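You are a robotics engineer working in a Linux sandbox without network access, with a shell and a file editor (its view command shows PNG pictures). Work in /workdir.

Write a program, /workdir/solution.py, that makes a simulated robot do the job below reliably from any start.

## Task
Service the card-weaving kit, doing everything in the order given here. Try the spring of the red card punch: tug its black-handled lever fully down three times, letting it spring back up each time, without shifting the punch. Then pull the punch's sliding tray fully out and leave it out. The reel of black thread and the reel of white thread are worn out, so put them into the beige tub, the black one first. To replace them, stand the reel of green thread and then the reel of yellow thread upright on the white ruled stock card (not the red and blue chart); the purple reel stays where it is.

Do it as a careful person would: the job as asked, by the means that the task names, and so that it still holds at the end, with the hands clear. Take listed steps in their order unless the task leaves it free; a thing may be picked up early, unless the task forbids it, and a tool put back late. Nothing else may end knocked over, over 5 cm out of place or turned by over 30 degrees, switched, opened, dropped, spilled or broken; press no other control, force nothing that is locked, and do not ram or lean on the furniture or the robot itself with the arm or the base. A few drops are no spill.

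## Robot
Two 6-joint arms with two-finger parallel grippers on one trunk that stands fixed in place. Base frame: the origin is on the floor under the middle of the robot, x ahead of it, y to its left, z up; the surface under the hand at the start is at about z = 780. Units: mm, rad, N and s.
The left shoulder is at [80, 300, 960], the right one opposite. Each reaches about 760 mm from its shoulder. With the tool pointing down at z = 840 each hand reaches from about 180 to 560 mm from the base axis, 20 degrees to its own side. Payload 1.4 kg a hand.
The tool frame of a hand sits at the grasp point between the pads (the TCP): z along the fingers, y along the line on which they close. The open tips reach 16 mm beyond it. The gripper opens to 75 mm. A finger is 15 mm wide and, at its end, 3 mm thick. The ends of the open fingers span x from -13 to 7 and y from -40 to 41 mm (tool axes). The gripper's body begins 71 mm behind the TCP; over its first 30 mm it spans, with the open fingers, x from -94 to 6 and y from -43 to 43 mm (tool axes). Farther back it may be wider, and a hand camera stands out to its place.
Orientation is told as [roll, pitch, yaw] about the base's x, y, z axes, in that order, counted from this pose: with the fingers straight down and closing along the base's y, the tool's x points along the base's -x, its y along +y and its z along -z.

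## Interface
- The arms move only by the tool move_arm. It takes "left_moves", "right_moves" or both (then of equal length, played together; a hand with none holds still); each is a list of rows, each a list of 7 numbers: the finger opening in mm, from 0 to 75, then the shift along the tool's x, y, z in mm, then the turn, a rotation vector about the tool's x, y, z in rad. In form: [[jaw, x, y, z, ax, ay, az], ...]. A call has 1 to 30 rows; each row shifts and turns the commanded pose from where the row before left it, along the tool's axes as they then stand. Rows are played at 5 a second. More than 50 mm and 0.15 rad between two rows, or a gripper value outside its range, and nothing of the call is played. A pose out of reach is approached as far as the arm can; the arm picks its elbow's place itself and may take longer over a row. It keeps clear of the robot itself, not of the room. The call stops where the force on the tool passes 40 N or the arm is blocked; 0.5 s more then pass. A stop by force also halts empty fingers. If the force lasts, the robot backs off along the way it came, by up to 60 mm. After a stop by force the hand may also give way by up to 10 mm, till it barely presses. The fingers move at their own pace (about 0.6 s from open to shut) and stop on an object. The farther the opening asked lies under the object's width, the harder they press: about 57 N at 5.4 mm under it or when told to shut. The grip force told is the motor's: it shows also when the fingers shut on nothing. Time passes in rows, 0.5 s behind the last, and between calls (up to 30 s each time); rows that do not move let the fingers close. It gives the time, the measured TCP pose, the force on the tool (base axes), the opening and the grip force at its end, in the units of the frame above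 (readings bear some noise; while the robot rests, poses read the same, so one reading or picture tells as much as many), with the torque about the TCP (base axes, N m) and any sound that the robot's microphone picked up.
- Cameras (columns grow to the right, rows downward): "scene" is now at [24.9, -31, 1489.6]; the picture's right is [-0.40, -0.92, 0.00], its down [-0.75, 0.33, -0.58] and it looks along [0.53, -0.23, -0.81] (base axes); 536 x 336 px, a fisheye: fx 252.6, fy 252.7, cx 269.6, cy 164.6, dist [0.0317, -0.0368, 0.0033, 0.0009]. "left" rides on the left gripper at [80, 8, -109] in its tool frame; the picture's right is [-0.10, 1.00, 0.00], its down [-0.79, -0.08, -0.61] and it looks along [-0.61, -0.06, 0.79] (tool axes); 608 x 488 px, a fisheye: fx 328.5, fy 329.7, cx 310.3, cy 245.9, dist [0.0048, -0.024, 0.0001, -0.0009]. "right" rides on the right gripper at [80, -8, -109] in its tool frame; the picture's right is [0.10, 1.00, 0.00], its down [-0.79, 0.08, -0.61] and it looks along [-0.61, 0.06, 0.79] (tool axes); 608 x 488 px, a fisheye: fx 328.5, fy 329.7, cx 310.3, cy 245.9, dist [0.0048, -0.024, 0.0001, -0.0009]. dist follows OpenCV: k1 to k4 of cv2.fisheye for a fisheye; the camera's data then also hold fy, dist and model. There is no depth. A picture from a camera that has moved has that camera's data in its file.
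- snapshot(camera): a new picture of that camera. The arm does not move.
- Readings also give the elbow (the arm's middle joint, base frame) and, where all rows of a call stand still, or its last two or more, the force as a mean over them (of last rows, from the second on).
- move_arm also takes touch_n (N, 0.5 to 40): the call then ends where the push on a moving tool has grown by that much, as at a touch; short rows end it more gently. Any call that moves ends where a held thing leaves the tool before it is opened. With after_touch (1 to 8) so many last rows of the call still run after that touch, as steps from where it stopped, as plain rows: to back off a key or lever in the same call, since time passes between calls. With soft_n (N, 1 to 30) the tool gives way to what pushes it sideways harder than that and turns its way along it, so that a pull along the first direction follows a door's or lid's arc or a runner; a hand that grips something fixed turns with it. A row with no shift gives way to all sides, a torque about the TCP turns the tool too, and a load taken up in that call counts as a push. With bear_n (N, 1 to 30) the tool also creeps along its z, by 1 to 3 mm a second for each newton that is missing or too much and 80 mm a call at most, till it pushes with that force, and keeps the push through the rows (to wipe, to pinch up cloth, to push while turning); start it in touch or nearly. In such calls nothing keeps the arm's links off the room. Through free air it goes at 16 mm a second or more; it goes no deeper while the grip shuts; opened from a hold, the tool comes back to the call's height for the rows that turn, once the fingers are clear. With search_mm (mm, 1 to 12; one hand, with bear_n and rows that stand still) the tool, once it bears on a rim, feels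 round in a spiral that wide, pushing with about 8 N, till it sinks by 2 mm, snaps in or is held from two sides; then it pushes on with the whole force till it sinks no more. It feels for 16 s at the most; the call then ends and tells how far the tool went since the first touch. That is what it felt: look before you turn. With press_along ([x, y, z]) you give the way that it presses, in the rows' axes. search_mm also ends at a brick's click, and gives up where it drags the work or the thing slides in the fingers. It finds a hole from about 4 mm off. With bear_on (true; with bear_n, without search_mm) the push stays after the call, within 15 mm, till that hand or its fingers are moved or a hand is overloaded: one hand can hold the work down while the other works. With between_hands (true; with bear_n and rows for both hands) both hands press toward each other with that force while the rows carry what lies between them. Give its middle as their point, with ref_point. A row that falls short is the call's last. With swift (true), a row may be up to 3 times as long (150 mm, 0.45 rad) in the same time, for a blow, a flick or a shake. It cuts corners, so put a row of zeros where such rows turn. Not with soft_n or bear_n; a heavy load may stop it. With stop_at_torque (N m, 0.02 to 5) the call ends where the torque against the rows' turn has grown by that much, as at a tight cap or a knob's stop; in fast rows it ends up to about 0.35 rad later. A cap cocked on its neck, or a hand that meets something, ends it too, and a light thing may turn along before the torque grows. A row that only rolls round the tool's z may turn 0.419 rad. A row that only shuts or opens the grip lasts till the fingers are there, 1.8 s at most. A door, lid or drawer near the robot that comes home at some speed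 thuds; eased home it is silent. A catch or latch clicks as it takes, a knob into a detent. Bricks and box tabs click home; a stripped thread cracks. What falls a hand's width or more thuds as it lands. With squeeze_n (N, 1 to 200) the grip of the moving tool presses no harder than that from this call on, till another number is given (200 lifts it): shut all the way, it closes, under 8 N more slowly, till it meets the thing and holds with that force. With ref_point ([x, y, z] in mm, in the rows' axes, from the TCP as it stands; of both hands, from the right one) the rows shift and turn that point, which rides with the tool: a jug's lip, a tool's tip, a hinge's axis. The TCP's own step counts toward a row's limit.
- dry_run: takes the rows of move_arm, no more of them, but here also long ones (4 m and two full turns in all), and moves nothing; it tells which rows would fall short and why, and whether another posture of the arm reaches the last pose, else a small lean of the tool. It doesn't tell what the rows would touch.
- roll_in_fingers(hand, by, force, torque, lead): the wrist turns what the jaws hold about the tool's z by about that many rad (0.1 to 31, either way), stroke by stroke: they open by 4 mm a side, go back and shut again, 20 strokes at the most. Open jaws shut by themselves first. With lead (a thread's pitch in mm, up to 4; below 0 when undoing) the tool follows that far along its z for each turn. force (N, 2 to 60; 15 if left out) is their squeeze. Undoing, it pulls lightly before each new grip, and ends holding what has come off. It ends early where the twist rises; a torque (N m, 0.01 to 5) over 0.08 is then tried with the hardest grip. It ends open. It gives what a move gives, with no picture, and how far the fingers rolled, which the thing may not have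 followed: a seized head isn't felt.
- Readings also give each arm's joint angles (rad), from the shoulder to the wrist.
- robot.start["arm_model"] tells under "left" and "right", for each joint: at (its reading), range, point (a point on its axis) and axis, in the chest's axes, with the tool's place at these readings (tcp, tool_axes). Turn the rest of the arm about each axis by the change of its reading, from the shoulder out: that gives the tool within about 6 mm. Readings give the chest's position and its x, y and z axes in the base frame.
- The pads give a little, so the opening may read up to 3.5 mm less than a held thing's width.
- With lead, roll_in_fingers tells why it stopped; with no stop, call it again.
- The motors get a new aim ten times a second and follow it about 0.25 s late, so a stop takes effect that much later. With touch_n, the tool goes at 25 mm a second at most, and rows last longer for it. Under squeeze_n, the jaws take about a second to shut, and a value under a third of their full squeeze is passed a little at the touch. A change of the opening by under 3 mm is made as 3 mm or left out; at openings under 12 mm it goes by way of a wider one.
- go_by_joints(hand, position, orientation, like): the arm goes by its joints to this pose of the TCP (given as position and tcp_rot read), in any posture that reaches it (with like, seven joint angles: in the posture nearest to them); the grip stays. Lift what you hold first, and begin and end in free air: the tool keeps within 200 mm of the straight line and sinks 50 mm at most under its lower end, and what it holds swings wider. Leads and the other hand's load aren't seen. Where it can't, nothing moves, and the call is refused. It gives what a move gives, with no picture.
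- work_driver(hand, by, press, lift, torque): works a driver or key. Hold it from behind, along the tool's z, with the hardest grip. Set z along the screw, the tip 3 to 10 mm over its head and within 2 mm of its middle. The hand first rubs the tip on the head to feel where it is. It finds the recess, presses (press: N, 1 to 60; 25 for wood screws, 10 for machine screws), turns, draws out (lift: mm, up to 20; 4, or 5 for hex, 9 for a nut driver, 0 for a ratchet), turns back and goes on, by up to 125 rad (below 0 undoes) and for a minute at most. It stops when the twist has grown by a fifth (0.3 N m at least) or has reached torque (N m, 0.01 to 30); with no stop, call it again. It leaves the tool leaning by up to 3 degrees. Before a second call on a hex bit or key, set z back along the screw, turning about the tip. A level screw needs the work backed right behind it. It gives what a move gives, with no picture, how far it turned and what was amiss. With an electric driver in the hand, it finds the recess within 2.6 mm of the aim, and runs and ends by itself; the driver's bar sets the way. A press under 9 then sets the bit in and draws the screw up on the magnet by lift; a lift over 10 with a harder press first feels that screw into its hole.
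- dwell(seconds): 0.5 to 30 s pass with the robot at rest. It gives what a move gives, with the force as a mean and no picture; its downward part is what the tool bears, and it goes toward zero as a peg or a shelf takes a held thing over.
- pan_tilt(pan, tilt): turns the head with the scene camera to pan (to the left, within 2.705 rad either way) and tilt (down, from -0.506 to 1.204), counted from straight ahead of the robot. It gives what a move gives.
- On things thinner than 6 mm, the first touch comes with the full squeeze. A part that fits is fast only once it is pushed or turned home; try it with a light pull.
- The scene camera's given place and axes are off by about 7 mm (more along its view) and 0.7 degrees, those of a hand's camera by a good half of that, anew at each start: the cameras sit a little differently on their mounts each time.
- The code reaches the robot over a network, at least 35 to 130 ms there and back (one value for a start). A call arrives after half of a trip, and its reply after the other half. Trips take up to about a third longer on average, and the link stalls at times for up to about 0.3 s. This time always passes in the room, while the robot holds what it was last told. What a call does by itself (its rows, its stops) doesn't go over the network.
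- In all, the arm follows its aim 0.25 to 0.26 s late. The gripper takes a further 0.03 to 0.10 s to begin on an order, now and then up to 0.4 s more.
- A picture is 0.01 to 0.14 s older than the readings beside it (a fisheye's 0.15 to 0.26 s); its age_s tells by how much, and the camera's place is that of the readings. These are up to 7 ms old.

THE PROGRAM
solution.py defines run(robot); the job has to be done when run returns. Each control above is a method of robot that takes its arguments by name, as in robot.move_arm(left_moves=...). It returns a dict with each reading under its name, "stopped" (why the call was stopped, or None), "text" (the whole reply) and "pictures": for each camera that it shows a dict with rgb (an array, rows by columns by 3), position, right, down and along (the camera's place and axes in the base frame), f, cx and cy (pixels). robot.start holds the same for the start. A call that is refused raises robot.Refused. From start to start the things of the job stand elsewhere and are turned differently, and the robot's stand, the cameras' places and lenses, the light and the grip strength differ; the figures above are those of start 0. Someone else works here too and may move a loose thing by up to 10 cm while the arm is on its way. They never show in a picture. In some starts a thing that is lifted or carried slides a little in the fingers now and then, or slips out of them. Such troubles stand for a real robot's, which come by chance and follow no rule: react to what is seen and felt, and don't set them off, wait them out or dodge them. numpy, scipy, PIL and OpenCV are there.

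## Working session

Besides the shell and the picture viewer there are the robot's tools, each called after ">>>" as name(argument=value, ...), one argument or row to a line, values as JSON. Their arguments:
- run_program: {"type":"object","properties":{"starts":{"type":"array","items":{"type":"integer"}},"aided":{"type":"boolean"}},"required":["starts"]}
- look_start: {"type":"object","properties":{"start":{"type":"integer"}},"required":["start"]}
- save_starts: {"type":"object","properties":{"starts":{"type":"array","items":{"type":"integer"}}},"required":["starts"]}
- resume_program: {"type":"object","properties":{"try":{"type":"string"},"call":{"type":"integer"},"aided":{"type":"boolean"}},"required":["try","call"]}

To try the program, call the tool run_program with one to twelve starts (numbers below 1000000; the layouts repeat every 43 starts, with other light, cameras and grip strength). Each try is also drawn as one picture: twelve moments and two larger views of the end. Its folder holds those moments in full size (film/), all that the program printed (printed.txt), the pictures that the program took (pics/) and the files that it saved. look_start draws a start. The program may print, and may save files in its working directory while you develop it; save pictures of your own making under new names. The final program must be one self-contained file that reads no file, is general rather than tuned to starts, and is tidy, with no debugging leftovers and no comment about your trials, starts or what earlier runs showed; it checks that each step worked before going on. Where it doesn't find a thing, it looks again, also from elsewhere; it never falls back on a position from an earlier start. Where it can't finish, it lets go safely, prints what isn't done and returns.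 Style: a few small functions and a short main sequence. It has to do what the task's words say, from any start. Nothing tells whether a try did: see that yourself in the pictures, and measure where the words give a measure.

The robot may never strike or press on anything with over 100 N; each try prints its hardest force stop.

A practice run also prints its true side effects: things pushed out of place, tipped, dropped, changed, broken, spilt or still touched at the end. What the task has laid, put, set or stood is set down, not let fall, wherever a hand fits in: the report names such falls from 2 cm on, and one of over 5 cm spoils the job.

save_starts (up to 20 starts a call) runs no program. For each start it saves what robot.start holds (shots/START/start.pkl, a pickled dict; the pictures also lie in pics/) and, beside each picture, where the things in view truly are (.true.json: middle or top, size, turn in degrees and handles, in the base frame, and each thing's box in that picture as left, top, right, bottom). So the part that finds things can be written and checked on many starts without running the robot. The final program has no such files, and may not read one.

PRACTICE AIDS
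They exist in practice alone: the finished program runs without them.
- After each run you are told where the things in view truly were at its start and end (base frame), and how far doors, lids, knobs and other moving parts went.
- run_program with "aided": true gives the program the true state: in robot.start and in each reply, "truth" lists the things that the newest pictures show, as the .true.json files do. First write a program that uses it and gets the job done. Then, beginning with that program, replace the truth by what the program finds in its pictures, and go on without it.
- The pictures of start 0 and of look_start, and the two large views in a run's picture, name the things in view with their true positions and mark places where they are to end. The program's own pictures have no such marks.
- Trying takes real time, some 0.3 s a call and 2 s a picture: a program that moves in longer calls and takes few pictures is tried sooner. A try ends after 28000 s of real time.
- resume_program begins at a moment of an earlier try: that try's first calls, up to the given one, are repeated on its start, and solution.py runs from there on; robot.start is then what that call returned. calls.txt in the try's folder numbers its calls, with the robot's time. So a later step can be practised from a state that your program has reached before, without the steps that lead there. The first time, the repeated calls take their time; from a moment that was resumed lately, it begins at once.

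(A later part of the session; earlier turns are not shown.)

```bash
cd /workdir && cat src/g_job.py dev/spy.py dev/build.sh dev/show.py dev/lib.py dev/plan.py
```

```text
# ---------------------------------------------------------------- the punch

PULLS = rad([0, 6, 12, 18, 24, 29, 32.5])


def plan_lever(bench):
    """The way to the handle (3 poses), down its arc to just past the stop, back to where it is let go, and off it."""
    rest = bench.things["lever"]
    first, last = grid(rad(np.arange(48, 76, 3)), rad(np.arange(27, 60, 3))).T
    tilts = np.c_[first[:, None] + np.outer(last - first, np.minimum(PULLS / LEVER_TRAVEL, 1)), first]
    handle = rigid(shift=place(rest @ about(Y, -np.r_[PULLS, PULLS[4]]) @ rigid(shift=-HANDLE * X)))
    arcs = handle @ attitude(bearing(rest[:3, 0]), tilts) @ rigid(shift=3 * X)
    paths = np.concatenate([arcs[:, :1] @ rigid(shift=np.outer([-60, -40, -20], Z)), arcs,
                            arcs[:, -1:] @ rigid(shift=-50 * Z)], 1)
    _, hand, index = bench.choose(bench.hands, paths, 10 * first + 15 * last, 64, without(bench.things, "lever"), room=20)
    return hand, paths[index], 64


def lever_angle(bench, hand):
    """How far down the lever is, going by the hand that holds it."""
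    x, _, z = place(np.linalg.inv(bench.things["lever"]) @ hand.tool() @ rigid(shift=-3 * X))
    return np.arctan2(-z, -x)


def tug_lever(bench):
    """Grip the handle, pull it down till more force takes it no farther, and let it spring back."""
    hand, path = bench.approach("lever", lambda: plan_lever(bench))
    if not hand.follow(path[1:4], 3) or not 28 < hand.grip(0, 45) < 40:
        raise Failed("the lever's handle was missed")
    force, last = 6.0, len(PULLS) - 1
    for step in np.minimum(np.arange(1, 14), last):
        along, _, up = (bench.things["lever"] @ about(Y, -PULLS[step]))[:3, :3].T
        before = lever_angle(bench, hand)
        lacking = hand.haul(path[3 + step], -up, force * (0.45 * along - up))  # slanted, to spare the soft wrist
        force = min(force + max(lacking + 1.5 * (step < last), 1.5), 30)
        down = before > LEVER_TRAVEL - rad(2) and lever_angle(bench, hand) < before + rad(0.8) and hand.width() > 28
        if down or hand.width() < 28:
            break
    hand.glide([hand.solve(path[-2:-1])[0][0]], pace=12)
    hand.grip(64)
    hand.steer(path[-1])
    if not down:
        raise Failed("the lever did not go fully down")


def try_spring(bench):
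    """Three tugs; the look before each, and one after the last, show that the lever is up."""
    for _ in range(3):
        retry(bench, tug_lever)
    bench.approach("lever", lambda: plan_lever(bench))


def plan_tray(bench):
    """The way to the tab (4 poses), out along the runner, and up (1 pose)."""
    tab, left = bench.things["tray"], TRAY_TRAVEL - bench.pulled
    first, last, hurry, height = grid(rad(np.arange(25, 60, 3)), rad(np.arange(10, 50, 5)), [1, 1.5], [0, 4]).T
    share = np.linspace(0, 1, 7)
    tilts = first[:, None] + (last - first)[:, None] * np.minimum(hurry[:, None] * share, 1)
    pulls = (tab @ rigid(shift=np.outer(height, Z))[:, None] @ rigid(shift=np.outer(-left * share, X))
             @ attitude(0, tilts) @ rigid(shift=(2, 0, -6)))
    paths = np.concatenate([way_in(pulls[:, 0], 42, 0.6)[:, :-1], pulls, way_in(pulls[:, -1], 45, 0)[:, :1]], 1)
    costs = 6 * np.abs(first - last) + 2 * np.abs(first - 0.7) + hurry + height / 4
    _, hand, index = bench.choose(bench.hands, paths, costs, 52, without(bench.things, "tray"), room=15)
    return hand, paths[index], 52


def pull_tray(bench):
    """Pinch the tray's tab, draw it to its stop and see that it stays there."""
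    hand, path = bench.approach("tray", lambda: plan_tray(bench))
    if not hand.follow(path[1:4], 2) or not 26 < hand.grip(0, 30) < 40:
        raise Failed("the tray's tab was missed")
    out = -bench.things["punch"][:3, 0]
    force, end = 2.5, rigid(shift=4 * out) @ path[-2]
    for pose in [*path[4:-1], *[end] * 6]:
        before = place(hand.tool())
        force = min(force + np.clip(hand.haul(pose, out, force * out), pose is end, 1.5), 10)
        if (before - place(end)) @ out > -9 and (place(hand.tool()) - before) @ out < 0.7:
            break
    hand.haul(hand.tool(), out, 0 * out)
    hand.grip(52)
    hand.steer(path[-1])
    slides = bench.things["punch"] @ rigid(shift=TAB - np.outer(np.arange(0, TRAY_TRAVEL + 6), X))
    tab = best("tray", [bench.look(hand)], slides)[0]
    bench.pulled = (place(tab) - place(slides[0])) @ out
    bench.note("punch", bench.things["punch"])
    if bench.pulled < TRAY_TRAVEL - 6:
        raise Failed("the tray is not fully out")


# ---------------------------------------------------------------- the reels

PICK_JAW, RELEASE_JAW = 46, {"tub": 36, "card": 46}


def standing_error(bench, hand, axes):
    """The least lean at which a hand can set a reel on the card, for each of its axes in the tool's frame."""
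    yaw, tilt = grid(YAWS, rad(np.arange(-45, 51, 5))).T
    poses = rigid(shift=place(bench.things["card"]) + 50 * Z) @ attitude(yaw, tilt)
    ups = poses[hand.solve(poses)[1], 2, :3]
    return np.arccos(np.abs(axes @ ups.T).max(1, initial=0).clip(0, 1))


def plan_pick(bench, name, goal):
    """The way to a reel, for a hand and in a hold that can take it to its goal."""
    reel = bench.things[name]
    axis = reel[:3, 2] * np.copysign(1, reel[2, 2])
    yaw, tilt, lean = grid(YAWS, rad(np.arange(0 if upright(reel) else -45, 56, 5)), rad(np.arange(-24, 25, 8))).T
    turns = attitude(yaw, tilt, lean)
    askew = np.abs(np.arcsin(turns[:, :3, 1] @ axis))
    fair = askew < (0.43 if upright(reel) else 0.15)
    turns, costs = turns[fair], (4 * np.abs(tilt - 0.25) + 6 * np.abs(lean) + 25 * askew)[fair]
    which, along, slant = grid(np.arange(len(turns)), [4, 9, 13] if upright(reel) else [-7, 0, 7], [0, 0.4]).T
    which = which.astype(int)
    goals = rigid(shift=place(reel) + np.outer(along, axis)) @ turns[which] @ rigid(shift=(2, 0, -9))
    costs = costs[which] + np.abs(along - 9 * upright(reel) * (goal == "tub")) / 3 + 2 * slant
    paths, loads, options = way_in(goals, 52, slant), np.linalg.inv(goals) @ reel, []
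    things = {**without(bench.things, name), "gripped": reel}
    for hand in bench.hands:
        if goal == "card":
            extra = 400 * standing_error(bench, hand, axis @ turns[:, :3, :3])[which] ** 2
        else:
            extra = max(0, length((place(bench.things["tub"]) - hand.points[0])[:2]) - 600)
        with contextlib.suppress(Failed):
            options.append(bench.choose([hand], paths, costs + extra, PICK_JAW, things, loads=loads))
    if not options:
        raise Failed(f"no way to grip the {name} reel")
    _, hand, index = min(options, key=lambda option: option[0])
    return hand, paths[index], PICK_JAW


def plan_put(bench, hand, goal):
    """The way to set the held reel on the tub's floor, or upright on the card with room left for a second."""
    if goal == "card":
        exact = np.arctan(hand.load[0, 2] / hand.load[2, 2])
        yaw, tilt = grid(YAWS, exact + rad(np.arange(-20, 21, 5))).T
        spots = grid([-38, -30, -15, 0, 15, 30, 38], [-12, 0, 12], [0])
        costs, spot_costs = 400 * (tilt - exact) ** 2, np.abs(np.abs(spots[:, 0]) - 30) / 5 + np.abs(spots[:, 1]) / 4
        rise, steps, ways = 52, 4, grid([0, 0.4], [0])
    else:
        yaw, tilt = grid(YAWS[::2], rad(np.arange(0, 56, 5))).T
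        spots = np.vstack([ring(radius, z, count) for radius, count in ((0, 1), (12, 8), (26, 12)) for z in (3, 9, 15, 22, 29)])
        costs, spot_costs = 4 * np.abs(tilt - 0.25), np.abs(length(spots[:, :2]) - 24) / 3 + (spots[:, 2] / 5) ** 2
        rise, steps, ways = 115, 7, np.array([(0, 0), (0.25, 0.1)])
    which, spot, way = grid(np.arange(len(yaw)), np.arange(len(spots)), np.arange(len(ways))).astype(int).T
    turns, spots = attitude(yaw, tilt), carry(bench.things[goal], spots)
    spots[:, 2] += bench.floor(spots) - TABLE
    feet = place(turns @ hand.load)
    feet[:, 2] = carry(turns @ hand.load, REEL_BALLS[:, :3])[..., 2].min(1)
    paths = way_in(rigid(shift=spots[spot] - feet[which]) @ turns[which], rise, *ways[way].T, steps)
    _, _, index = bench.choose([hand], paths, costs[which] + spot_costs[spot] + way, RELEASE_JAW[goal], bench.things,
                               loads=np.broadcast_to(hand.load, (len(paths), 4, 4)))
    return hand, paths[index], hand.jaw


def pick(bench, name, goal):
    """Grip a reel and lift it. Returns the hand."""
    hand, path = bench.approach(name, lambda: plan_pick(bench, name, goal))
    if not hand.follow(path[1:], 1.6) or not 20 < hand.grip(0, 20) < 34:
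        raise Failed(f"the {name} reel was missed")
    load = np.linalg.inv(hand.tool()) @ bench.things.pop(name)
    hand.held, hand.load = name, rigid(np.arctan2(load[0, 2], load[2, 2]) * Y, place(load) * (X + Z))
    for pose in path[-2::-1]:
        hand.steer(pose)
    bench.look(hand)
    hand.check_load()
    return hand


def let_go(bench, hand, jaw):
    bench.things[hand.held], hand.held, hand.load = hand.tool() @ hand.load, None, None
    hand.grip(jaw)


def put(bench, hand, goal):
    """Set the held reel down at its goal and back off."""
    name = hand.held
    hand, path = bench.approach(goal, lambda: plan_put(bench, hand, goal))
    hand.follow(path[1:], 2)
    if goal == "card":
        for _ in range(4):
            if hand.borne() < TOUCH - 1:
                hand.steer(rigid(shift=-3 * Z) @ hand.tool())
    hand.check_load()
    let_go(bench, hand, RELEASE_JAW[goal])
    if goal == "tub":
        bench.binned.append(name)
    for pose in path[-2::-1]:
        if pose[2, 3] > hand.tool()[2, 3] + 5:
            hand.steer(pose)
    if goal == "tub":
        bench.refresh(hand, goal)
    hand.grip(OPEN)


def arrived(bench, name, goal):
    reel = bench.things[name]
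    if goal == "tub":
        return bench.within("tub", place(reel))
    x, y, _ = np.abs(place(np.linalg.inv(bench.things["card"]) @ reel))
    return upright(reel) and x < 63.5 - REEL_RADIUS and y < 38 - REEL_RADIUS


def move_reel(bench, name, goal):
    """Take a reel to its goal and see that it is there."""
    hand = bench.working
    if not (hand and hand.held):
        bench.inspect(name)
        if arrived(bench, name, goal):
            return
        hand = pick(bench, name, goal)
    put(bench, hand, goal)
    if goal == "card":
        bench.inspect(name)
    if not arrived(bench, name, goal):
        raise Failed(f"the {name} reel is not where it was put")


# ---------------------------------------------------------------- the job

def recover(bench):
    """After a mishap, free the working hand; a reel that it still holds stays in it."""
    hand = bench.working
    if hand is None:
        return
    hand.reading = bench.robot.dwell(seconds=1.5)
    if hand.held and hand.width() < 18:
        name = hand.held
        let_go(bench, hand, PICK_JAW)
        below = place(bench.things[name])
        bench.things[name] = rigid(shift=[*below[:2], bench.floor(below) + REEL_HALF])
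    elif not hand.held:
        hand.grip(max(hand.jaw, hand.width() + 16))
    hand.aim = hand.q
    bench.withdraw(hand)


def retry(bench, step, *arguments):
    for left in range(5)[::-1]:
        try:
            return step(bench, *arguments)
        except Failed as trouble:
            print(trouble)
            recover(bench)
            if not left:
                raise


def run(robot):
    bench = Bench(robot)
    bench.explore()
    try_spring(bench)
    retry(bench, pull_tray)
    for name, goal in (("black", "tub"), ("white", "tub"), ("green", "card"), ("yellow", "card")):
        retry(bench, move_reel, name, goal)
    bench.park(bench.working)


# ---- development logging
import sys, time, pickle, traceback
np.set_printoptions(precision=1, suppress=True, linewidth=200)
_log = open('log.txt', 'w'); _S = dict(n=0, bench=None, pics=0, clock=0)
def L(*a): print(*a, file=_log, flush=True)
def _att(p, h):
    yaw = bearing(p[:3, 1]) - np.pi / 2; q = np.linalg.inv(about(Z, yaw)) @ p
    return f"{place(p)} y{np.degrees(wrap(yaw - h.heading(place(p)))):.0f} t{np.degrees(np.arctan2(-p[2,0], -p[2,2])):.0f} l{np.degrees(np.arcsin(p[2,1])):.0f}"
def _where():
    f = sys._getframe(2); names = []
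    while f:
        n = f.f_code.co_name
        if n == 'run': break
        if n not in ('play', 'glide', 'call', 'retry', '<lambda>', 'wrapper'): names.append(n)
        f = f.f_back
    return '>'.join(names[::-1])
def _truth(r, h, q):
    out = ''
    for t in r.get('truth', ()):
        old = _S.setdefault('seen', {}).setdefault(t['name'], t['centre'])
        if t['name'] in ('waste tub', 'bead dish', 'card punch', 'pasteboard stock card') and length(np.subtract(old, t['centre'])) > 1.5:
            out += f" MOVED {t['name']} {np.subtract(t['centre'], old)}"; _S['seen'][t['name']] = t['centre']
    reels = [t for t in r.get('truth', ()) if t['name'] == 'thread spool']
    if h.held and reels:
        est = h.tool(q) @ h.load; t = min(reels, key=lambda t: length(t['centre'] - place(est) + _S.get('gauge', 0)))
        if _S.get('heldname') != (h.held, id(h.load)): _S['heldname'] = (h.held, id(h.load)); _S['gauge'] = (place(est) - t['centre']) * (1, 1, 0)
        out += f" in hand {(t['centre'] + _S['gauge'] - place(est)) @ h.tool(q)[:3, :3]} tilt {t.get('tilt')}/{np.degrees(np.arccos(min(1, abs(est[2, 2])))):.0f} foot {t['foot_top_z'][0]:.0f}"
    return out
class _Spy:
    def __init__(s, robot): s._r = robot; s.start = robot.start; s.Refused = robot.Refused
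    def __getattr__(s, name):
        def call(**k):
            r = getattr(s._r, name)(**k); _S['n'] += 1
            b = _S['bench']
            if name == 'snapshot':
                _S['pics'] += 1; L(f"#{_S['n']} picture {_S['pics']} {k['camera']} {_where()}")
                if 'truth' in r: _S.setdefault('truths', {})[_S['n']] = r['truth']
            elif name == 'move_arm' and b:
                side = 'left' if 'left_moves' in k else 'right'; h = _S['hands'][side]; _S['clock'] = r['clock']
                q = np.array(r[side + '_joint angles'])[JOINTS] + h.slack
                L(f"#{_S['n']} {r['clock']:.0f}s {_where()} {side[0]} n{len(k[side + '_moves'])} {_att(h.tool(q), h)} F{np.array(r[side + '_wrist_force'])} w{r[side + '_gripper_width']} g{r[side + '_grip_force']}"
                  + (f" STOP {r['stopped']}" if r['stopped'] else '') + ''.join(' |' + l for l in r['text'].split('\n') if 'sound' in l.lower() or 'heard' in l.lower()) + _truth(r, h, q))
                if 'truth' in r: _S.setdefault('truths', {})[_S['n']] = r['truth']
            return r
        return call
def _patch(owner, name, after):
    old = getattr(owner, name) if isinstance(owner, type) else owner[name]
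    def wrapper(*a, **k):
        t = time.process_time(); r = old(*a, **k); after(r, time.process_time() - t, *a, **k); return r
    setattr(owner, name, wrapper) if isinstance(owner, type) else owner.__setitem__(name, wrapper)
def _init(r, t, b, robot): _S['bench'] = b; _S['hands'] = {h.side: h for h in b.hands}
_patch(Bench, '__init__', _init)
def _fit(r, t, name, views, poses, *a):
    b = _S['bench']; old = b.things.get(name)
    L(f"   fit {name} v{len(views)} n{len(poses)} {place(r[0])} yaw{np.degrees(bearing(r[0][:3,0])):.0f} up{r[0][2,2]:.2f} s{r[1]:.2f}" + (f" moved {place(r[0]) - place(old)}" if old is not None else '') + f" {t:.1f}s")
_patch(globals(), 'fit', _fit)
for _n in ('plan_lever', 'plan_tray', 'plan_pick', 'plan_put'):
    _patch(globals(), _n, lambda r, t, *a, _n=_n, **k: L(f"   {_n} {[x for x in a if isinstance(x, str)]} {r[0].side} {_att(r[1][0], r[0])} .. {_att(r[1][3], r[0])} .. {_att(r[1][-1], r[0])} {t:.1f}s"))
def _look(r, t, b, hand):
    r.log = dict(n=_S['n'], things=dict(b.things), tool=hand.tool(), load=hand.load, held=hand.held, pose=r.pose.copy())
    L(f"   view {len(b.views) - 1} ties {sum(x[0] is r for x in b.ties)} {t:.1f}s")
_patch(Bench, 'look', _look)
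_patch(Bench, 'update', lambda r, t, b, name, *a, **k: L(f"   update {name} {r}") if name in ('lever', 'tray') else 0)
def _play(r, t, h, path, **k):
    _S.setdefault('plays', []).append(dict(n=_S['n'], side=h.side, aim=h.aim.copy(), q=h.q - h.slack, F=h.told('wrist_force'), T=h.told('torque'), where=_where()))
    L(f"      lag {1000 * (h.aim - h.q + h.slack)} T{h.told('torque') * 10}") if _S.get('verbose') and 'survey' not in _where() else 0
_patch(Hand, 'play', _play); _S['verbose'] = 0
def _dump(name):
    b = _S['bench']; index = {id(v): i for i, v in enumerate(b.views)}
    views = [{**{k: x for k, x in v.__dict__.items() if k not in ('hand', 'tones', 'matches')}, 'side': v.hand.side} for v in b.views]
    for v in views: v['rgb'] = cv2.imencode('.png', v['rgb'])[1]; v['free'] = cv2.imencode('.png', v['free'])[1]
    hands = {s: {k: x for k, x in h.__dict__.items() if k not in ('robot', 'reading')} for s, h in _S['hands'].items()}
    rest = {k: x for k, x in b.__dict__.items() if k not in ('robot', 'views', 'ties', 'hands', 'working')}
    pickle.dump(dict(start=_S['start'], views=views, things=b.things, plays=_S.get('plays'), truths=_S.get('truths'), n=_S['n'], rest=rest, hands=hands,
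                     sides=[h.side for h in b.hands], working=b.working and b.working.side,
                     ties=[(index[id(a)], index[id(c)], r, s) for a, c, r, s in b.ties]), open(name, 'wb'))
def _restore(robot, file):
    d = pickle.load(open(file, 'rb')); now = robot.start; robot.start = _S['start'] = d['start']; b = Bench(robot); H = _S['hands']
    for s, h in H.items(): h.__dict__.update(d['hands'][s]); h.reading = now
    b.__dict__.update(d['rest']); b.hands = [H[s] for s in d['sides']]; b.working = H.get(d['working']); _S['n'] = d['n']
    for x in d['views']:
        v = View.__new__(View); v.__dict__.update(x); v.hand = H[x['side']]
        v.rgb = cv2.imdecode(x['rgb'], 1); v.free = cv2.imdecode(x['free'], 0); v.find_tones(300); b.views.append(v)
    b.ties = [(b.views[a], b.views[c], r, s) for a, c, r, s in d['ties']]
    return b
def _mark(r, t, *a, **k):
    if _S.get('marks'): _dump(f"state{_S['n']}.pkl"); L(f"== state {_S['n']}")
_patch(Bench, 'explore', _mark); _patch(globals(), 'retry', _mark)
_run = run
def run(robot):
    t = time.process_time(); _S['start'] = robot.start
    try:
        _run(_Spy(robot))
    except Exception:
        print(traceback.format_exc()[-400:]); L(traceback.format_exc())
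    print(f"calls {_S['n']} pictures {_S['pics']} cpu {time.process_time() - t:.0f}")
    _dump('bench.pkl')
#!/bin/sh
cd /workdir; cat src/*.py > solution.py; [ "$1" = clean ] || cat dev/spy.py $1 >> solution.py; python3 -c "import ast;ast.parse(open('/workdir/solution.py').read())"
exec(open('/workdir/dev/lib.py').read())
import types
b=bench(glob.glob(f'/workdir/runs/{sys.argv[1]}*')[0]); cols,s=int(sys.argv[2]),float(sys.argv[3]); ims=[]
for a in sys.argv[4:]:
    v=b.views[int(a)] if a[0]!='#' else min(b.views,key=lambda v:abs(v.log['n']-int(a[1:])))
    i=b.views.index(v); T=dict(b.views[min(i+1,len(b.views)-1)].log['things']); v.pose=v.log['pose']
    if v.log['held']: T[v.log['held']]=v.log['tool']@v.log['load']
    im=draw(v,T,s,0.65,terms=[0]); cv2.putText(im,f"{i} #{v.log['n']}",(5,18),0,0.6,(0,255,255),2); ims.append(im)
mont(ims,'/workdir/tmp/a.png',cols)
import sys, pickle, glob, time, json, os
sys.path.insert(0,'/workdir/dev')
from mont import mont
def source(*names):
    return ''.join(open(f).read() for f in sorted(glob.glob('/workdir/src/*.py')) if not names or os.path.basename(f)[0] in names)
exec(source()); from scipy.optimize import least_squares
np.set_printoptions(precision=2, suppress=True, linewidth=170)
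class FakeRobot:
    def __init__(s,start): s.start=start
class Data: pass
def load(folder):
    d=pickle.load(open(folder+'/data.pkl','rb')); D=Data(); D.raw=d
    D.robot=FakeRobot(d['start'])
    D.hands={s:Hand(D.robot,s) for s in ('right','left')}
    for s,h in D.hands.items(): h.errors=d['hands'][s]['errors']; h.tips=d['hands'][s]['tips']
    def mk(x):
        v=View.__new__(View); v.__dict__.update(x)
        if x['side']!='scene': v.hand=D.hands[x['side']]
        return v
    D.views=[mk(x) for x in d['views']]; D.scene=[mk(x) for x in d['scene']]
    D.ties=[(D.views[a],D.views[b],r,s) for a,b,r,s in d['ties']]
    D.truth=list(d['truth'])
    n=int(folder.split('start')[-1])
    for f in glob.glob(f'/workdir/shots/{n}/pics/*.true.json'):
        for t in json.load(open(f))['things']:
            if not any(u['name']==t['name'] and length(np.subtract(u['centre'],t['centre']))<5 for u in D.truth): D.truth.append(t)
    T={}
    by=lambda n:[t for t in D.truth if t['name']==n]
    t=by('card punch lever')[0]
    yaw=np.arctan2(t['axis'][0],-t['axis'][1])
    T['punch']=rigid(shift=[*t['pivot'][:2],TABLE])@about(Z,yaw)@rigid(shift=-120*X)
    for n,k in (('waste tub','tub'),('bead dish','dish'),('pasteboard stock card','card')):
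        if by(n): t=by(n)[0]; T[k]=rigid(Z*rad(t['yaw'] if k=='card' else 0),[*t['centre'][:2],TABLE])
    T.setdefault('dish',T['punch']@rigid(shift=[-40,-230,0]))
    D.T=T; D.reels=[np.array([*t['centre'][:2],np.mean(t['foot_top_z'])]) for t in by('thread spool')]
    return D
def dots(v,pts,im,col,s=1):
    for u in v.pixels(np.asarray(pts,float)):
        if abs(u).max()<2000: cv2.circle(im,tuple(np.round((u+.5)*s*16-8).astype(int)),10,col,-1,cv2.LINE_AA,4)
def truth_things(D,f):
    G=pickle.load(open(f+'/gauge.pkl','rb')) if os.path.exists(f+'/gauge.pkl') else np.eye(4)
    T={k:G@p for k,p in D.T.items()}; R=carry(G,np.array(D.reels)); loc=carry(np.linalg.inv(T['punch']),R)
    rest=sorted([i for i in range(len(R)) if loc[i,2]<23 and length(loc[i,:2]-[-150,-530])>5],key=lambda i:-loc[i,1])
    for i,c in enumerate(R):
        name=('black' if loc[i,1]>-230 else 'white') if loc[i,2]>23 else 'purple' if i not in rest else ['green','yellow'][rest.index(i)]
        T[name]=rigid(shift=c)
    T['lever']=T['punch']@lever_frame(0); T['tray']=T['punch']@rigid(shift=TAB)
    return T
def bench(folder):
    d=pickle.load(open(folder+'/bench.pkl','rb')); b=Bench(FakeRobot(d['start'])); b.raw=d
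    H={h.side:h for h in b.hands}
    for s,h in H.items(): h.errors=d['hands'][s]['errors']; h.tips=d['hands'][s]['tips']
    for x in d['views']:
        v=View.__new__(View); v.__dict__.update(x); v.hand=H[x['side']]
        v.rgb=cv2.imdecode(x['rgb'],1); v.free=cv2.imdecode(x['free'],0); v.find_tones(300); b.views.append(v)
    b.ties=[(b.views[a],b.views[c],r,s) for a,c,r,s in d['ties']]; b.things=d['things']; b.H=H
    return b
COLS=[(0,255,0),(0,0,255),(255,255,0),(255,0,255),(0,255,255),(255,128,0)]
def draw(v,things,s=1.0,gamma=0.7,crop=None,terms=None):
    im=(255*(v.rgb[...,::-1]/255.)**gamma).astype(np.uint8); im=cv2.resize(im,None,fx=s,fy=s,interpolation=cv2.INTER_CUBIC)
    for n,p in things.items():
        for k,t in enumerate(PATTERNS.get(n,[])):
            if terms is None or k in terms: dots(v,carry(p,t[1]),im,COLS[k],s)
    if crop is not None:
        c,r=crop; u=(v.pixels(np.array([c],float))[0]*s).astype(int); r=int(r*s)
        im=cv2.copyMakeBorder(im,2*r,2*r,2*r,2*r,cv2.BORDER_CONSTANT); u=np.clip(u,-r,np.array(im.shape[1::-1])-3*r)
        im=im[u[1]+r:u[1]+3*r,u[0]+r:u[0]+3*r]
    return np.ascontiguousarray(im[::-1,::-1])
exec(open('/workdir/dev/lib.py').read())
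def layout(n):
    D=Data(); D.truth=[]
    src=[json.load(open(f))['things'] for f in glob.glob(f'/workdir/shots/{n}/pics/*.true.json')]
    for f in glob.glob(f'/workdir/runs/00[78]_start{n}/data.pkl'): src.append(pickle.load(open(f,'rb'))['truth'])
    for ts in src:
        for t in ts:
            if not any(u['name']==t['name'] and length(np.subtract(u['centre'],t['centre']))<5 for u in D.truth): D.truth.append(t)
    by=lambda n:[t for t in D.truth if t['name']==n]; T={}
    t=by('card punch lever')[0]; yaw=np.arctan2(t['axis'][0],-t['axis'][1])
    T['punch']=rigid(shift=[*t['pivot'][:2],TABLE])@about(Z,yaw)@rigid(shift=-120*X)
    for nm,k in (('waste tub','tub'),('pasteboard stock card','card')):
        if by(nm): t=by(nm)[0]; T[k]=rigid(Z*rad(t['yaw'] if k=='card' else 0),[*t['centre'][:2],TABLE])
    T['dish']=T['punch']@rigid(shift=[-40,-230,0]); D.T=T; D.reels=[np.array([*t['centre'][:2],np.mean(t['foot_top_z'])]) for t in by('thread spool')]
    b=Bench(FakeRobot(pickle.load(open(f'/workdir/shots/{n}/start.pkl','rb'))))
    b.things=truth_things(D,'none')
    return b
def gap(t,p,b,table=True): return gaps(t,p,b)[0 if table else 1:].min(0)
def att(p,h):
    yaw=bearing(p[:3,1])-np.pi/2; q=np.linalg.inv(about(Z,yaw))@p
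    return f"{h.side[0]} y{np.degrees(wrap(yaw-h.heading(place(p)))):.0f} t{np.degrees(np.arctan2(-p[2,0],-p[2,2])):.0f} l{np.degrees(np.arcsin(p[2,1])):.0f}"
if __name__=='__main__':
  for n in map(int,sys.argv[1:]):
    b=layout(n); out=f'{n}: '; t0=time.time()
    try:
        h,p,j=plan_lever(b); out+=f"lever {att(p[3],h)}>{att(p[-2],h)[-7:-3]} c{gap(without(b.things,'lever'),p,hand_balls(j)).min():.0f} | "
        h,p,j=plan_tray(b); out+=f"tray {att(p[3],h)}>{att(p[-2],h)[-7:-3]} c{gap(without(b.things,'tray'),p,hand_balls(j)).min():.0f} | "
        b.pulled=120; b.note('punch',b.things['punch'])
        for name,goal in (('black','tub'),('white','tub'),('green','card'),('yellow','card')):
            if name not in b.things or goal not in b.things: out+=f'{name} ? | '; continue
            h,p,j=plan_pick(b,name,goal); out+=f"{name} {att(p[-1],h)} c{gap(without(b.things,name),p,hand_balls(j)).min():.0f} "
            h.load=np.linalg.inv(p[-1])@b.things.pop(name)
            h,p,j=plan_put(b,h,goal); r=p[-1]@h.load; j=RELEASE_JAW[goal]; out+=f"> {att(p[-1],h)} c{gap(b.things,p,hand_balls(j)).min():.0f}/{gap(b.things,p@h.load,REEL_BALLS,False).min():.0f} a{np.degrees(np.arccos(min(1,abs(r[2,2])))):.0f} h{carry(r,REEL_BALLS[:,:3])[:,2].min()-b.floor(place(r)):.0f} | "
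            b.things[name]=r; h.load=None
    except Failed as e: out+=f'FAILED {e}'
    print(out,f'{time.time()-t0:.0f}s',flush=True)
```

```bash
cd /workdir && ls runs | tail -12 && cat runs/021_start1/printed.txt && grep -n "plan_pick\|fit black\|fit white\|fit dish" runs/021_start1/log.txt | head -70 | cut -c1-220
```

```text
015_start0
016_start0
017_start0
018_start0
019_start19
020_start0
021_start1
021_start2
021_start3
021_start4
021_start5
021_start7
could not get over the black
could not get over the black
could not get over the black
could not get over the black
could not get over the black
py", line 1116, in move_reel
    hand = pick(bench, name, goal)
  File "solution.py", line 1063, in pick
    hand, path = bench.approach(name, lambda: plan_pick(bench, name, goal))
                 ~~~~~~~~~~~~~~^^^^^^^^^^^^^^^^^^^^^^^^^^^^^^^^^^^^^^^^^^^^
  File "solution.py", line 894, in approach
    raise Failed(f"could not get over the {name}")
<run_path>.Failed: could not get over the black

calls 386 pictures 66 cpu 167
59:   fit dish v16 n47813 [534.9 -20.8 780. ] yaw0 up1.00 s0.77 1.0s
61:   fit black v16 n107393 [534.4  -4.  805.5] yaw0 up1.00 s0.82 1.7s
62:   fit white v16 n107393 [533.8 -36.  805.5] yaw0 up1.00 s0.81 0.8s
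148:   fit black v1 n1 [536.5  -7.5 805.5] yaw0 up1.00 s0.30 moved [ 2.1 -3.5  0. ] 0.1s
149:   fit black v1 n4225 [499.9  51.8 801.5] yaw0 up1.00 s0.46 moved [-34.5  55.8  -4. ] 0.0s
177:   fit black v1 n1 [534.8  -4.7 805.5] yaw0 up1.00 s0.81 moved [ 0.4 -0.7  0. ] 0.2s
180:   fit white v1 n1 [534.5 -36.7 805.5] yaw0 up1.00 s0.82 moved [ 0.7 -0.7  0. ] 0.0s
181:   plan_pick ['black', 'tub'] right [534.8 -11.5 876.7] y59 t35 l0 .. [534.8 -11.5 824.7] y59 t35 l0 .. [534.8 -11.5 824.7] y59 t35 l0 3.7s
188:   fit black v1 n1 [536.3  -4.9 805.5] yaw0 up1.00 s0.62 moved [ 1.5 -0.2  0. ] 0.2s
189:   fit black v1 n4225 [536.1  -4.9 805.5] yaw0 up1.00 s0.62 moved [ 1.3 -0.2  0. ] 0.0s
191:   fit white v1 n1 [535.8 -39.3 805.5] yaw0 up1.00 s0.32 moved [ 2.  -3.3  0. ] 0.0s
192:   fit white v1 n4225 [534.9  -6.2 805.5] yaw0 up1.00 s0.71 moved [ 1.  29.8  0. ] 0.0s
194:   plan_pick ['black', 'tub'] right [536.3 -11.7 876.7] y59 t35 l0 .. [536.3 -11.7 824.7] y59 t35 l0 .. [536.3 -11.7 824.7] y59 t35 l0 3.7s
201:   fit black v1 n1 [536.2  -5.6 805.5] yaw0 up1.00 s0.00 moved [-0.1 -0.7  0. ] 0.1s
202:   fit black v1 n4225 [536.2  -5.6 805.5] yaw0 up1.00 s0.00 moved [-0.1 -0.7  0. ] 0.0s
203:   fit dish v1 n1 [535.6 -20.8 780. ] yaw0 up1.00 s0.83 moved [0.7 0.  0. ] 0.0s
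205:   fit white v1 n1 [534.6  -6.5 805.5] yaw0 up1.00 s0.72 moved [-0.2 -0.3  0. ] 0.1s
210:   fit black v1 n1 [535.   -3.9 805.5] yaw0 up1.00 s0.81 moved [-1.3  1.   0. ] 0.2s
212:   fit dish v1 n1 [537.2 -19.1 780. ] yaw0 up1.00 s0.81 moved [2.3 1.7 0. ] 0.0s
214:   fit white v1 n1 [534.2  -4.6 805.5] yaw0 up1.00 s0.00 moved [-0.7  1.6  0. ] 0.0s
215:   fit white v1 n4225 [534.6 -35.8 805.5] yaw0 up1.00 s0.81 moved [ -0.3 -29.6   0. ] 0.0s
216:   plan_pick ['black', 'tub'] right [535.  -10.7 876.7] y59 t35 l0 .. [535.  -10.7 824.7] y59 t35 l0 .. [535.  -10.7 824.7] y59 t35 l0 3.7s
223:   fit black v1 n1 [535.1  -4.8 805.5] yaw0 up1.00 s0.64 moved [ 0.1 -0.9  0. ] 0.2s
224:   fit black v1 n4225 [535.1  -4.8 805.5] yaw0 up1.00 s0.64 moved [ 0.1 -0.9  0. ] 0.0s
226:   fit white v1 n1 [535.3 -39.  805.5] yaw0 up1.00 s0.32 moved [ 0.7 -3.2  0. ] 0.0s
227:   fit white v1 n4225 [534.8  -5.6 805.5] yaw0 up1.00 s0.69 moved [ 0.2 30.1  0. ] 0.0s
229:   plan_pick ['black', 'tub'] right [535.1 -11.6 876.7] y59 t35 l0 .. [535.1 -11.6 824.7] y59 t35 l0 .. [535.1 -11.6 824.7] y59 t35 l0 3.7s
236:   fit black v1 n1 [536.2  -5.9 805.5] yaw0 up1.00 s0.00 moved [ 1.1 -1.   0. ] 0.1s
237:   fit black v1 n4225 [536.1  -5.9 805.5] yaw0 up1.00 s0.00 moved [ 1.1 -1.   0. ] 0.0s
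238:   fit dish v1 n1 [534.8 -22.2 780. ] yaw0 up1.00 s0.83 moved [-0.1 -1.4  0. ] 0.0s
240:   fit white v1 n1 [534.4  -6.3 805.5] yaw0 up1.00 s0.74 moved [-0.4 -0.6  0. ] 0.1s
245:   fit black v1 n1 [535.   -3.7 805.5] yaw0 up1.00 s0.81 moved [-0.1  1.1  0. ] 0.2s
247:   fit dish v1 n1 [537.3 -18.7 780. ] yaw0 up1.00 s0.82 moved [2.4 2.2 0. ] 0.0s
249:   fit white v1 n1 [533.9  -4.5 805.5] yaw0 up1.00 s0.00 moved [-0.8  1.2  0. ] 0.0s
250:   fit white v1 n4225 [534.3 -35.5 805.5] yaw0 up1.00 s0.81 moved [ -0.5 -29.9   0. ] 0.0s
251:   plan_pick ['black', 'tub'] right [535.  -10.5 876.7] y59 t35 l0 .. [535.  -10.5 824.7] y59 t35 l0 .. [535.  -10.5 824.7] y59 t35 l0 3.7s
262:   fit black v1 n1 [535.5  -4.  805.5] yaw0 up1.00 s0.65 moved [ 0.5 -0.3  0. ] 0.2s
264:   fit white v1 n1 [535.4 -39.  805.5] yaw0 up1.00 s0.32 moved [ 1.2 -3.5  0. ] 0.0s
265:   fit white v1 n4225 [534.9  -5.8 805.5] yaw0 up1.00 s0.75 moved [ 0.6 29.8  0. ] 0.0s
276:   fit black v1 n1 [534.4  -4.7 805.5] yaw0 up1.00 s0.82 moved [-1.1 -0.7  0. ] 0.2s
278:   fit dish v1 n1 [535.1 -19.4 780. ] yaw0 up1.00 s0.81 moved [-2.2 -0.7  0. ] 0.0s
280:   fit white v1 n1 [533.4  -5.2 805.5] yaw0 up1.00 s0.00 moved [-1.4  0.6  0. ] 0.0s
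281:   fit white v1 n4225 [533.8 -35.7 805.5] yaw0 up1.00 s0.82 moved [ -1.  -29.9   0. ] 0.0s
282:   plan_pick ['black', 'tub'] right [534.4 -11.5 876.7] y59 t35 l0 .. [534.4 -11.5 824.7] y59 t35 l0 .. [534.4 -11.5 824.7] y59 t35 l0 3.7s
289:   fit black v1 n1 [534.8  -5.5 805.5] yaw0 up1.00 s0.67 moved [ 0.4 -0.8  0. ] 0.2s
291:   fit white v1 n1 [535.7 -38.4 805.5] yaw0 up1.00 s0.33 moved [ 1.9 -2.7  0. ] 0.0s
292:   fit white v1 n4225 [534.4  -6.  805.5] yaw0 up1.00 s0.76 moved [ 0.6 29.7  0. ] 0.0s
294:   plan_pick ['black', 'tub'] right [534.8 -12.3 876.7] y59 t35 l0 .. [534.8 -12.3 824.7] y59 t35 l0 .. [534.8 -12.3 824.7] y59 t35 l0 3.7s
300:   fit black v1 n1 [535.8  -3.4 805.5] yaw0 up1.00 s0.00 moved [1.  2.1 0. ] 0.1s
301:   fit black v1 n4225 [535.8  -3.4 805.5] yaw0 up1.00 s0.00 moved [1.  2.1 0. ] 0.0s
302:   fit dish v1 n1 [533.4 -19.5 780. ] yaw0 up1.00 s0.82 moved [-3.9 -0.8  0. ] 0.0s
304:   fit white v1 n1 [533.9  -3.8 805.5] yaw0 up1.00 s0.75 moved [-0.5  2.3  0. ] 0.1s
309:   fit black v1 n1 [535.2  -3.3 805.5] yaw0 up1.00 s0.81 moved [0.4 2.1 0. ] 0.2s
311:   fit dish v1 n1 [537.2 -18.8 780. ] yaw0 up1.00 s0.82 moved [3.8 0.6 0. ] 0.0s
313:   fit white v1 n1 [533.7  -4.6 805.5] yaw0 up1.00 s0.00 moved [-0.2 -0.9  0. ] 0.0s
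314:   fit white v1 n4225 [534.2 -34.9 805.5] yaw0 up1.00 s0.82 moved [  0.3 -31.1   0. ] 0.0s
315:   plan_pick ['black', 'tub'] right [534.2  -8.9 877.7] y58 t25 l-8 .. [534.2  -8.9 825.7] y58 t25 l-8 .. [534.2  -8.9 825.7] y58 t25 l-8 3.8s
321:   fit black v1 n1 [534.7  -4.7 805.5] yaw0 up1.00 s0.49 moved [-0.5 -1.4  0. ] 0.2s
322:   fit black v1 n4225 [449.  -30.3 801.5] yaw0 up1.00 s0.00 moved [-86.2 -27.   -4. ] 0.0s
324:   fit white v1 n1 [535.  -37.8 805.5] yaw0 up1.00 s0.33 moved [ 0.8 -3.   0. ] 0.0s
325:   fit white v1 n4225 [629.4 -84.7 801.5] yaw0 up1.00 s0.58 moved [ 95.2 -49.9  -4. ] 0.0s
330:   fit black v1 n1 [534.6  -3.8 805.5] yaw0 up1.00 s0.81 moved [-0.6 -0.4  0. ] 0.2s
333:   fit white v1 n1 [534.1 -35.7 805.5] yaw0 up1.00 s0.82 moved [-0.1 -0.8  0. ] 0.0s
334:   plan_pick ['black', 'tub'] right [534.6 -10.6 876.7] y59 t35 l0 .. [534.6 -10.6 824.7] y59 t35 l0 .. [534.6 -10.6 824.7] y59 t35 l0 3.7s
340:   fit black v1 n1 [535.7  -5.1 805.5] yaw0 up1.00 s0.58 moved [ 1.1 -1.4  0. ] 0.2s
341:   fit black v1 n4225 [535.7  -5.1 805.5] yaw0 up1.00 s0.58 moved [ 1.1 -1.4  0. ] 0.0s
343:   fit white v1 n1 [535.9 -38.1 805.5] yaw0 up1.00 s0.32 moved [ 1.7 -3.3  0. ] 0.0s
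344:   fit white v1 n4225 [534.7  -6.1 805.5] yaw0 up1.00 s0.73 moved [ 0.5 28.8  0. ] 0.0s
346:   plan_pick ['black', 'tub'] right [534.7 -11.3 877.3] y49 t30 l0 .. [534.7 -11.3 825.3] y49 t30 l0 .. [534.7 -11.3 825.3] y49 t30 l0 3.7s
353:   fit black v1 n1 [535.   -4.2 805.5] yaw0 up1.00 s0.00 moved [-0.7  1.   0. ] 0.1s
```

```bash
cd /workdir && grep -n -B22 -A6 "STOP" runs/021_start2/log.txt | cut -c1-230 | head -80
```

```text
88-== state 78
89-   plan_lever [] left [ 633.4  105.7 1013.1] y18 t51 l0 .. [680.  105.4 975.4] y17 t51 l0 .. [606.1 105.8 942.1] y19 t51 l0 0.2s
90-#79 128s try_spring>tug_lever>approach>travel l n6 [622.9 104.8 996.7] y19 t58 l0 F[ 5.5 -3.2 -0.9] w63.8 g0.1
91-#80 129s try_spring>tug_lever>approach>grip l n5 [621.9 102.1 996.7] y19 t58 l0 F[ 1.  -0.2 -1.6] w63.8 g0.0
92-#81 131s try_spring>tug_lever>approach>steer l n6 [ 613.3  115.3 1024.5] y18 t52 l-1 F[-2.8  0.4 -1.1] w63.8 g0.0
93-#82 132s try_spring>tug_lever>approach>steer l n4 [ 627.2  109.  1008.1] y19 t51 l-0 F[-10.9   5.   -3.3] w63.8 g0.1
94-#83 134s try_spring>tug_lever>approach>steer l n3 [ 626.7  108.2 1008. ] y18 t51 l-0 F[-3.5  1.3 -0.7] w63.8 g0.1
95-#84 135s try_spring>tug_lever>approach>steer l n3 [ 629.5  106.1 1012. ] y18 t51 l-0 F[ 3.1 -0.4  1.8] w63.8 g0.0
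96-#86 picture 20 left try_spring>tug_lever>approach>refresh>look>view
97-   view 17 ties 2 0.6s
98-   update lever True
99-#87 138s try_spring>tug_lever>follow>steer l n4 [639.  109.5 993.8] y18 t51 l0 F[-2.3  0.9 -0.5] w63.8 g0.0
100-#88 139s try_spring>tug_lever>follow>steer l n3 [641.4 111.3 992.1] y18 t51 l0 F[ 4.4 -2.1  1.2] w63.8 g0.0
101-#89 140s try_spring>tug_lever>follow>steer l n3 [635.2 111.6 985. ] y17 t50 l0 F[11.3 -4.8  2.3] w63.8 g0.0
102-#90 142s try_spring>tug_lever>follow>steer l n3 [627.8 114.6 989.4] y17 t51 l-0 F[11.5 -5.3  2.8] w63.8 g0.1
103-#91 143s try_spring>tug_lever>follow>steer l n4 [613.8 121.8 977.3] y18 t51 l-0 F[ 6.4 -2.5  2.2] w63.8 g0.1
104-#92 145s try_spring>tug_lever>follow>steer l n6 [579.  135.  953.1] y17 t51 l-0 F[ 7.2 -2.5  1.6] w63.8 g0.0
105-#93 148s try_spring>tug_lever>follow>steer l n13 [481.1 175.  884.2] y16 t51 l-0 F[ 0.1 -0.7 -0.3] w63.8 g0.1
106-#94 152s try_spring>tug_lever>follow>steer l n30 [329.1 241.5 754.2] y12 t52 l-0 F[ 1.3 -1.1  5.3] w63.8 g0.0
107-#95 153s try_spring>tug_lever>follow>steer l n2 [327.8 242.3 751.6] y12 t52 l-0 F[-0.9  0.2  0.5] w63.8 g0.1
108-#96 154s try_spring>tug_lever>follow>steer l n30 [325.9 242.6 747.8] y12 t52 l-0 F[ 1.7 -0.7  5.6] w63.8 g0.1
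109-#97 156s try_spring>tug_lever>follow>steer l n16 [343.9 236.8 720.8] y12 t51 l-0 F[ 0.2 -1.9  3.1] w63.8 g0.0
110:#98 158s try_spring>tug_lever>follow>steer l n30 [415.5 212.1 706. ] y14 t48 l0 F[-0.9 -0.3  2.9] w63.8 g0.1 STOP stopped in row 13 (left hand): the force on the tool passed its limit at 50 N (the readings are from after the s
111-Traceback (most recent call last):
112-  File "solution.py", line 1146, in retry
113-    return step(bench, *arguments)
114-  File "solution.py", line 934, in tug_lever
115-    if not hand.follow(path[1:4], 3) or not 28 < hand.grip(0, 45) < 40:
116-           ~~~~~~~~~~~^^^^^^^^^^^^^^
```

```bash
cd /workdir && grep -n -B14 -A6 "STOP" runs/021_start5/log.txt | cut -c1-250 | head -60
```

```text
66-== state 59
67-   plan_lever [] left [ 635.5   48.9 1007.9] y22 t57 l0 .. [685.9  48.  975.2] y21 t57 l0 .. [608.9  49.4 937.7] y23 t57 l0 0.2s
68-#60 95s try_spring>tug_lever>approach>travel l n14 [ 632.2   51.2 1010.6] y22 t56 l0 F[-7.4  4.6 -3.1] w75.0 g0.0
69-#61 97s try_spring>tug_lever>approach>grip l n5 [ 634.1   53.4 1010.1] y22 t56 l0 F[-4.5  2.2 -1. ] w65.0 g0.1
70-#62 98s try_spring>tug_lever>approach>steer l n3 [ 635.5   48.9 1008.9] y22 t57 l-0 F[-4.8  3.6 -1.3] w65.0 g0.0
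71-#64 picture 19 left try_spring>tug_lever>approach>refresh>look>view
72-   view 16 ties 3 0.6s
73-   update lever True
74-#65 101s try_spring>tug_lever>follow>steer l n4 [650.   45.1 994.8] y22 t57 l0 F[-8.2  4.7 -2.5] w65.0 g0.0
75-#66 103s try_spring>tug_lever>follow>steer l n4 [672.3  46.7 989.8] y21 t58 l-0 F[-10.5   4.6  -2.4] w65.0 g0.0
76-#67 104s try_spring>tug_lever>follow>steer l n4 [686.1  45.6 976.5] y21 t57 l0 F[-1.2  0.5 -0.1] w65.0 g0.1
77-#68 106s try_spring>tug_lever>grip l n5 [686.6  48.  971.5] y21 t57 l0 F[-5.9  2.9  0.8] w33.7 g42.1
78-#69 109s try_spring>tug_lever>haul l n8 [682.8  44.1 968.1] y21 t57 l0 F[ 8.3 -5.4  5.5] w33.7 g42.8
79-#70 110s try_spring>tug_lever>haul l n5 [680.7  47.7 962.4] y21 t56 l-0 F[ 7.8 -3.6  9.5] w33.7 g42.5
80:#71 113s try_spring>tug_lever>haul l n6 [683.3  47.9 967.2] y22 t57 l-0 F[ 1.6 -0.5  1.8] w33.6 g41.3 STOP stopped in row 6 (left hand): the arm was blocked; the commanded pose is now the measured one
81-#73 116s try_spring>recover>grip l n5 [677.8  49.  959.7] y21 t55 l0 F[ 1.9 -0.2  1.6] w49.8 g0.1
82-#74 118s try_spring>recover>withdraw>steer l n4 [663.8  48.8 958.6] y22 t56 l-0 F[11.7 -5.3  0.8] w49.8 g0.0
83-#75 119s try_spring>recover>withdraw>steer l n5 [647.5  49.6 977.5] y23 t60 l0 F[ 9.5 -4.1  0.8] w49.8 g0.1
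84-#76 121s try_spring>recover>withdraw>steer l n4 [632.5  50.8 990.7] y23 t62 l-0 F[ 7.5 -3.4  0.7] w49.8 g0.1
85-#77 122s try_spring>recover>withdraw>steer l n4 [616.3  49.2 999.7] y24 t64 l1 F[ 7.3 -4.9  1.9] w49.8 g0.0
86-#78 124s try_spring>recover>withdraw>steer l n4 [ 603.8   49.8 1010.8] y24 t66 l0 F[ 5.6 -3.2  0.3] w49.8 g0.0
87-   plan_lever [] left [ 635.5   47.9 1007.9] y23 t57 l0 .. [685.8  47.  975.2] y21 t57 l0 .. [608.9  48.4 937.7] y24 t57 l0 0.2s
88-#79 125s try_spring>tug_lever>approach>travel l n4 [ 633.3   45.7 1008.6] y23 t57 l-0 F[-11.9   6.3  -4.2] w49.8 g0.1
89-#80 127s try_spring>tug_lever>approach>grip l n5 [ 632.1   43.  1009.1] y23 t57 l-0 F[ 1.7 -1.1  0.8] w63.8 g0.1
90-#81 129s try_spring>tug_lever>approach>steer l n3 [ 636.3   49.6 1007.5] y23 t57 l-0 F[-6.9  3.4 -3.4] w63.8 g0.1
91-#83 picture 20 left try_spring>tug_lever>approach>refresh>look>view
92-   view 17 ties 4 0.6s
93-   update lever True
94-#84 132s try_spring>tug_lever>follow>steer l n4 [649.6  46.1 996.6] y22 t57 l0 F[-8.1  4.2 -2. ] w63.8 g0.0
95-#85 133s try_spring>tug_lever>follow>steer l n4 [671.6  47.  985.9] y22 t57 l-0 F[-7.7  3.8 -2.1] w63.8 g0.1
96-#86 134s try_spring>tug_lever>follow>steer l n4 [685.4  45.4 976.3] y21 t57 l-0 F[ 1.3 -2.3  1.3] w63.8 g0.0
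97-#87 137s try_spring>tug_lever>grip l n5 [685.6  46.  973. ] y21 t57 l0 F[-7.8  4.5  0.2] w33.7 g41.1
98-#88 139s try_spring>tug_lever>haul l n8 [682.5  43.9 970. ] y21 t57 l0 F[ 8.6 -3.2  7. ] w33.7 g41.2
99-#89 141s try_spring>tug_lever>haul l n6 [677.5  46.4 960.8] y21 t55 l-0 F[ 4.4 -0.3  9.9] w33.7 g41.1
100:#90 143s try_spring>tug_lever>haul l n6 [679.9  48.1 965.4] y22 t56 l-0 F[0.  0.6 1.4] w33.7 g41.3 STOP stopped in row 6 (left hand): the arm was blocked; the commanded pose is now the measured one
101-#92 147s try_spring>recover>grip l n5 [675.2  48.5 960.8] y22 t55 l-0 F[-2.6  1.1  0. ] w49.8 g0.0
102-#93 149s try_spring>recover>withdraw>steer l n4 [658.4  48.2 955.7] y22 t53 l0 F[ 8.  -4.7  2. ] w49.8 g0.1
103-#94 150s try_spring>recover>withdraw>steer l n5 [648.1  47.9 980.5] y23 t55 l-0 F[ 7.5 -3.4  0.9] w49.8 g0.1
104-#95 152s try_spring>recover>withdraw>steer l n4 [628.4  51.5 990. ] y23 t54 l0 F[ 7.8 -4.2  2.3] w49.8 g0.0
105-#96 153s try_spring>recover>withdraw>steer l n4 [ 617.4   47.  1002.3] y24 t55 l-0 F[ 5.9 -3.3  1.6] w49.8 g0.1
106-#97 154s try_spring>recover>withdraw>steer l n4 [ 599.5   49.1 1010.9] y25 t55 l-1 F[ 4.2 -1.9  1.4] w49.8 g0.1
107-   plan_lever [] left [ 635.5   47.4 1007.9] y23 t57 l0 .. [685.8  46.5 975.2] y21 t57 l0 .. [608.9  47.9 937.7] y24 t57 l0 0.2s
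108-#98 156s try_spring>tug_lever>approach>travel l n4 [ 632.    46.3 1003.6] y23 t56 l-0 F[-10.2   5.1  -3.3] w49.8 g0.0
109-#99 158s try_spring>tug_lever>approach>grip l n5 [ 631.4   43.2 1004. ] y23 t56 l-0 F[0.  0.  0.4] w63.8 g0.1
110-#100 159s try_spring>tug_lever>approach>steer l n3 [ 635.3   47.3 1005.9] y23 t57 l0 F[-11.2   5.1  -4.5] w63.8 g0.1
111-#102 picture 21 left try_spring>tug_lever>approach>refresh>look>view
112-   view 18 ties 4 0.6s
113-   update lever True
114-#103 162s try_spring>tug_lever>follow>steer l n4 [652.3  47.6 999.3] y22 t57 l-0 F[-6.   3.5 -1.9] w63.8 g0.1
115-#104 164s try_spring>tug_lever>follow>steer l n4 [669.6  47.4 986.5] y22 t57 l-0 F[-9.3  3.5 -2.1] w63.8 g0.0
116-#105 165s try_spring>tug_lever>follow>steer l n4 [685.8  47.6 975.6] y21 t57 l0 F[-7.4  2.3 -1.5] w63.8 g0.0
117-#106 168s try_spring>tug_lever>grip l n5 [685.5  47.7 971.4] y21 t56 l1 F[-5.9  2.1 -0.2] w33.7 g40.9
118-#107 170s try_spring>tug_lever>haul l n9 [680.9  44.7 965.9] y21 t56 l0 F[-7.9  5.6  1.3] w33.7 g41.1
119-#108 172s try_spring>tug_lever>haul l n6 [678.4  47.2 961.2] y21 t56 l-0 F[ 5.3 -2.   9.8] w33.7 g41.4
120:#109 174s try_spring>tug_lever>haul l n6 [680.1  48.4 964.6] y22 t56 l0 F[ 2.  -1.4  2.5] w33.7 g40.6 STOP stopped in row 6 (left hand): the arm was blocked; the commanded pose is now the measured one
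121-#111 178s try_spring>recover>grip l n5 [677.6  47.8 957.8] y21 t55 l0 F[ 1.6 -1.3  0.7] w49.8 g0.1
122-#112 179s try_spring>recover>withdraw>steer l n4 [660.2  49.  955.1] y22 t53 l1 F[ 8.2 -3.6  0.9] w49.8 g0.0
123-#113 181s try_spring>recover>withdraw>steer l n5 [647.8  46.9 976.1] y23 t55 l-0 F[ 6.5 -2.9  1. ] w49.8 g0.1
124-#114 182s try_spring>recover>withdraw>steer l n4 [632.6  49.9 989.9] y23 t55 l-0 F[12.1 -5.7  3. ] w49.8 g0.0
125-#115 184s try_spring>recover>withdraw>steer l n4 [617.4  47.8 998.2] y23 t55 l0 F[ 6.6 -3.9  1.5] w49.8 g0.0
```

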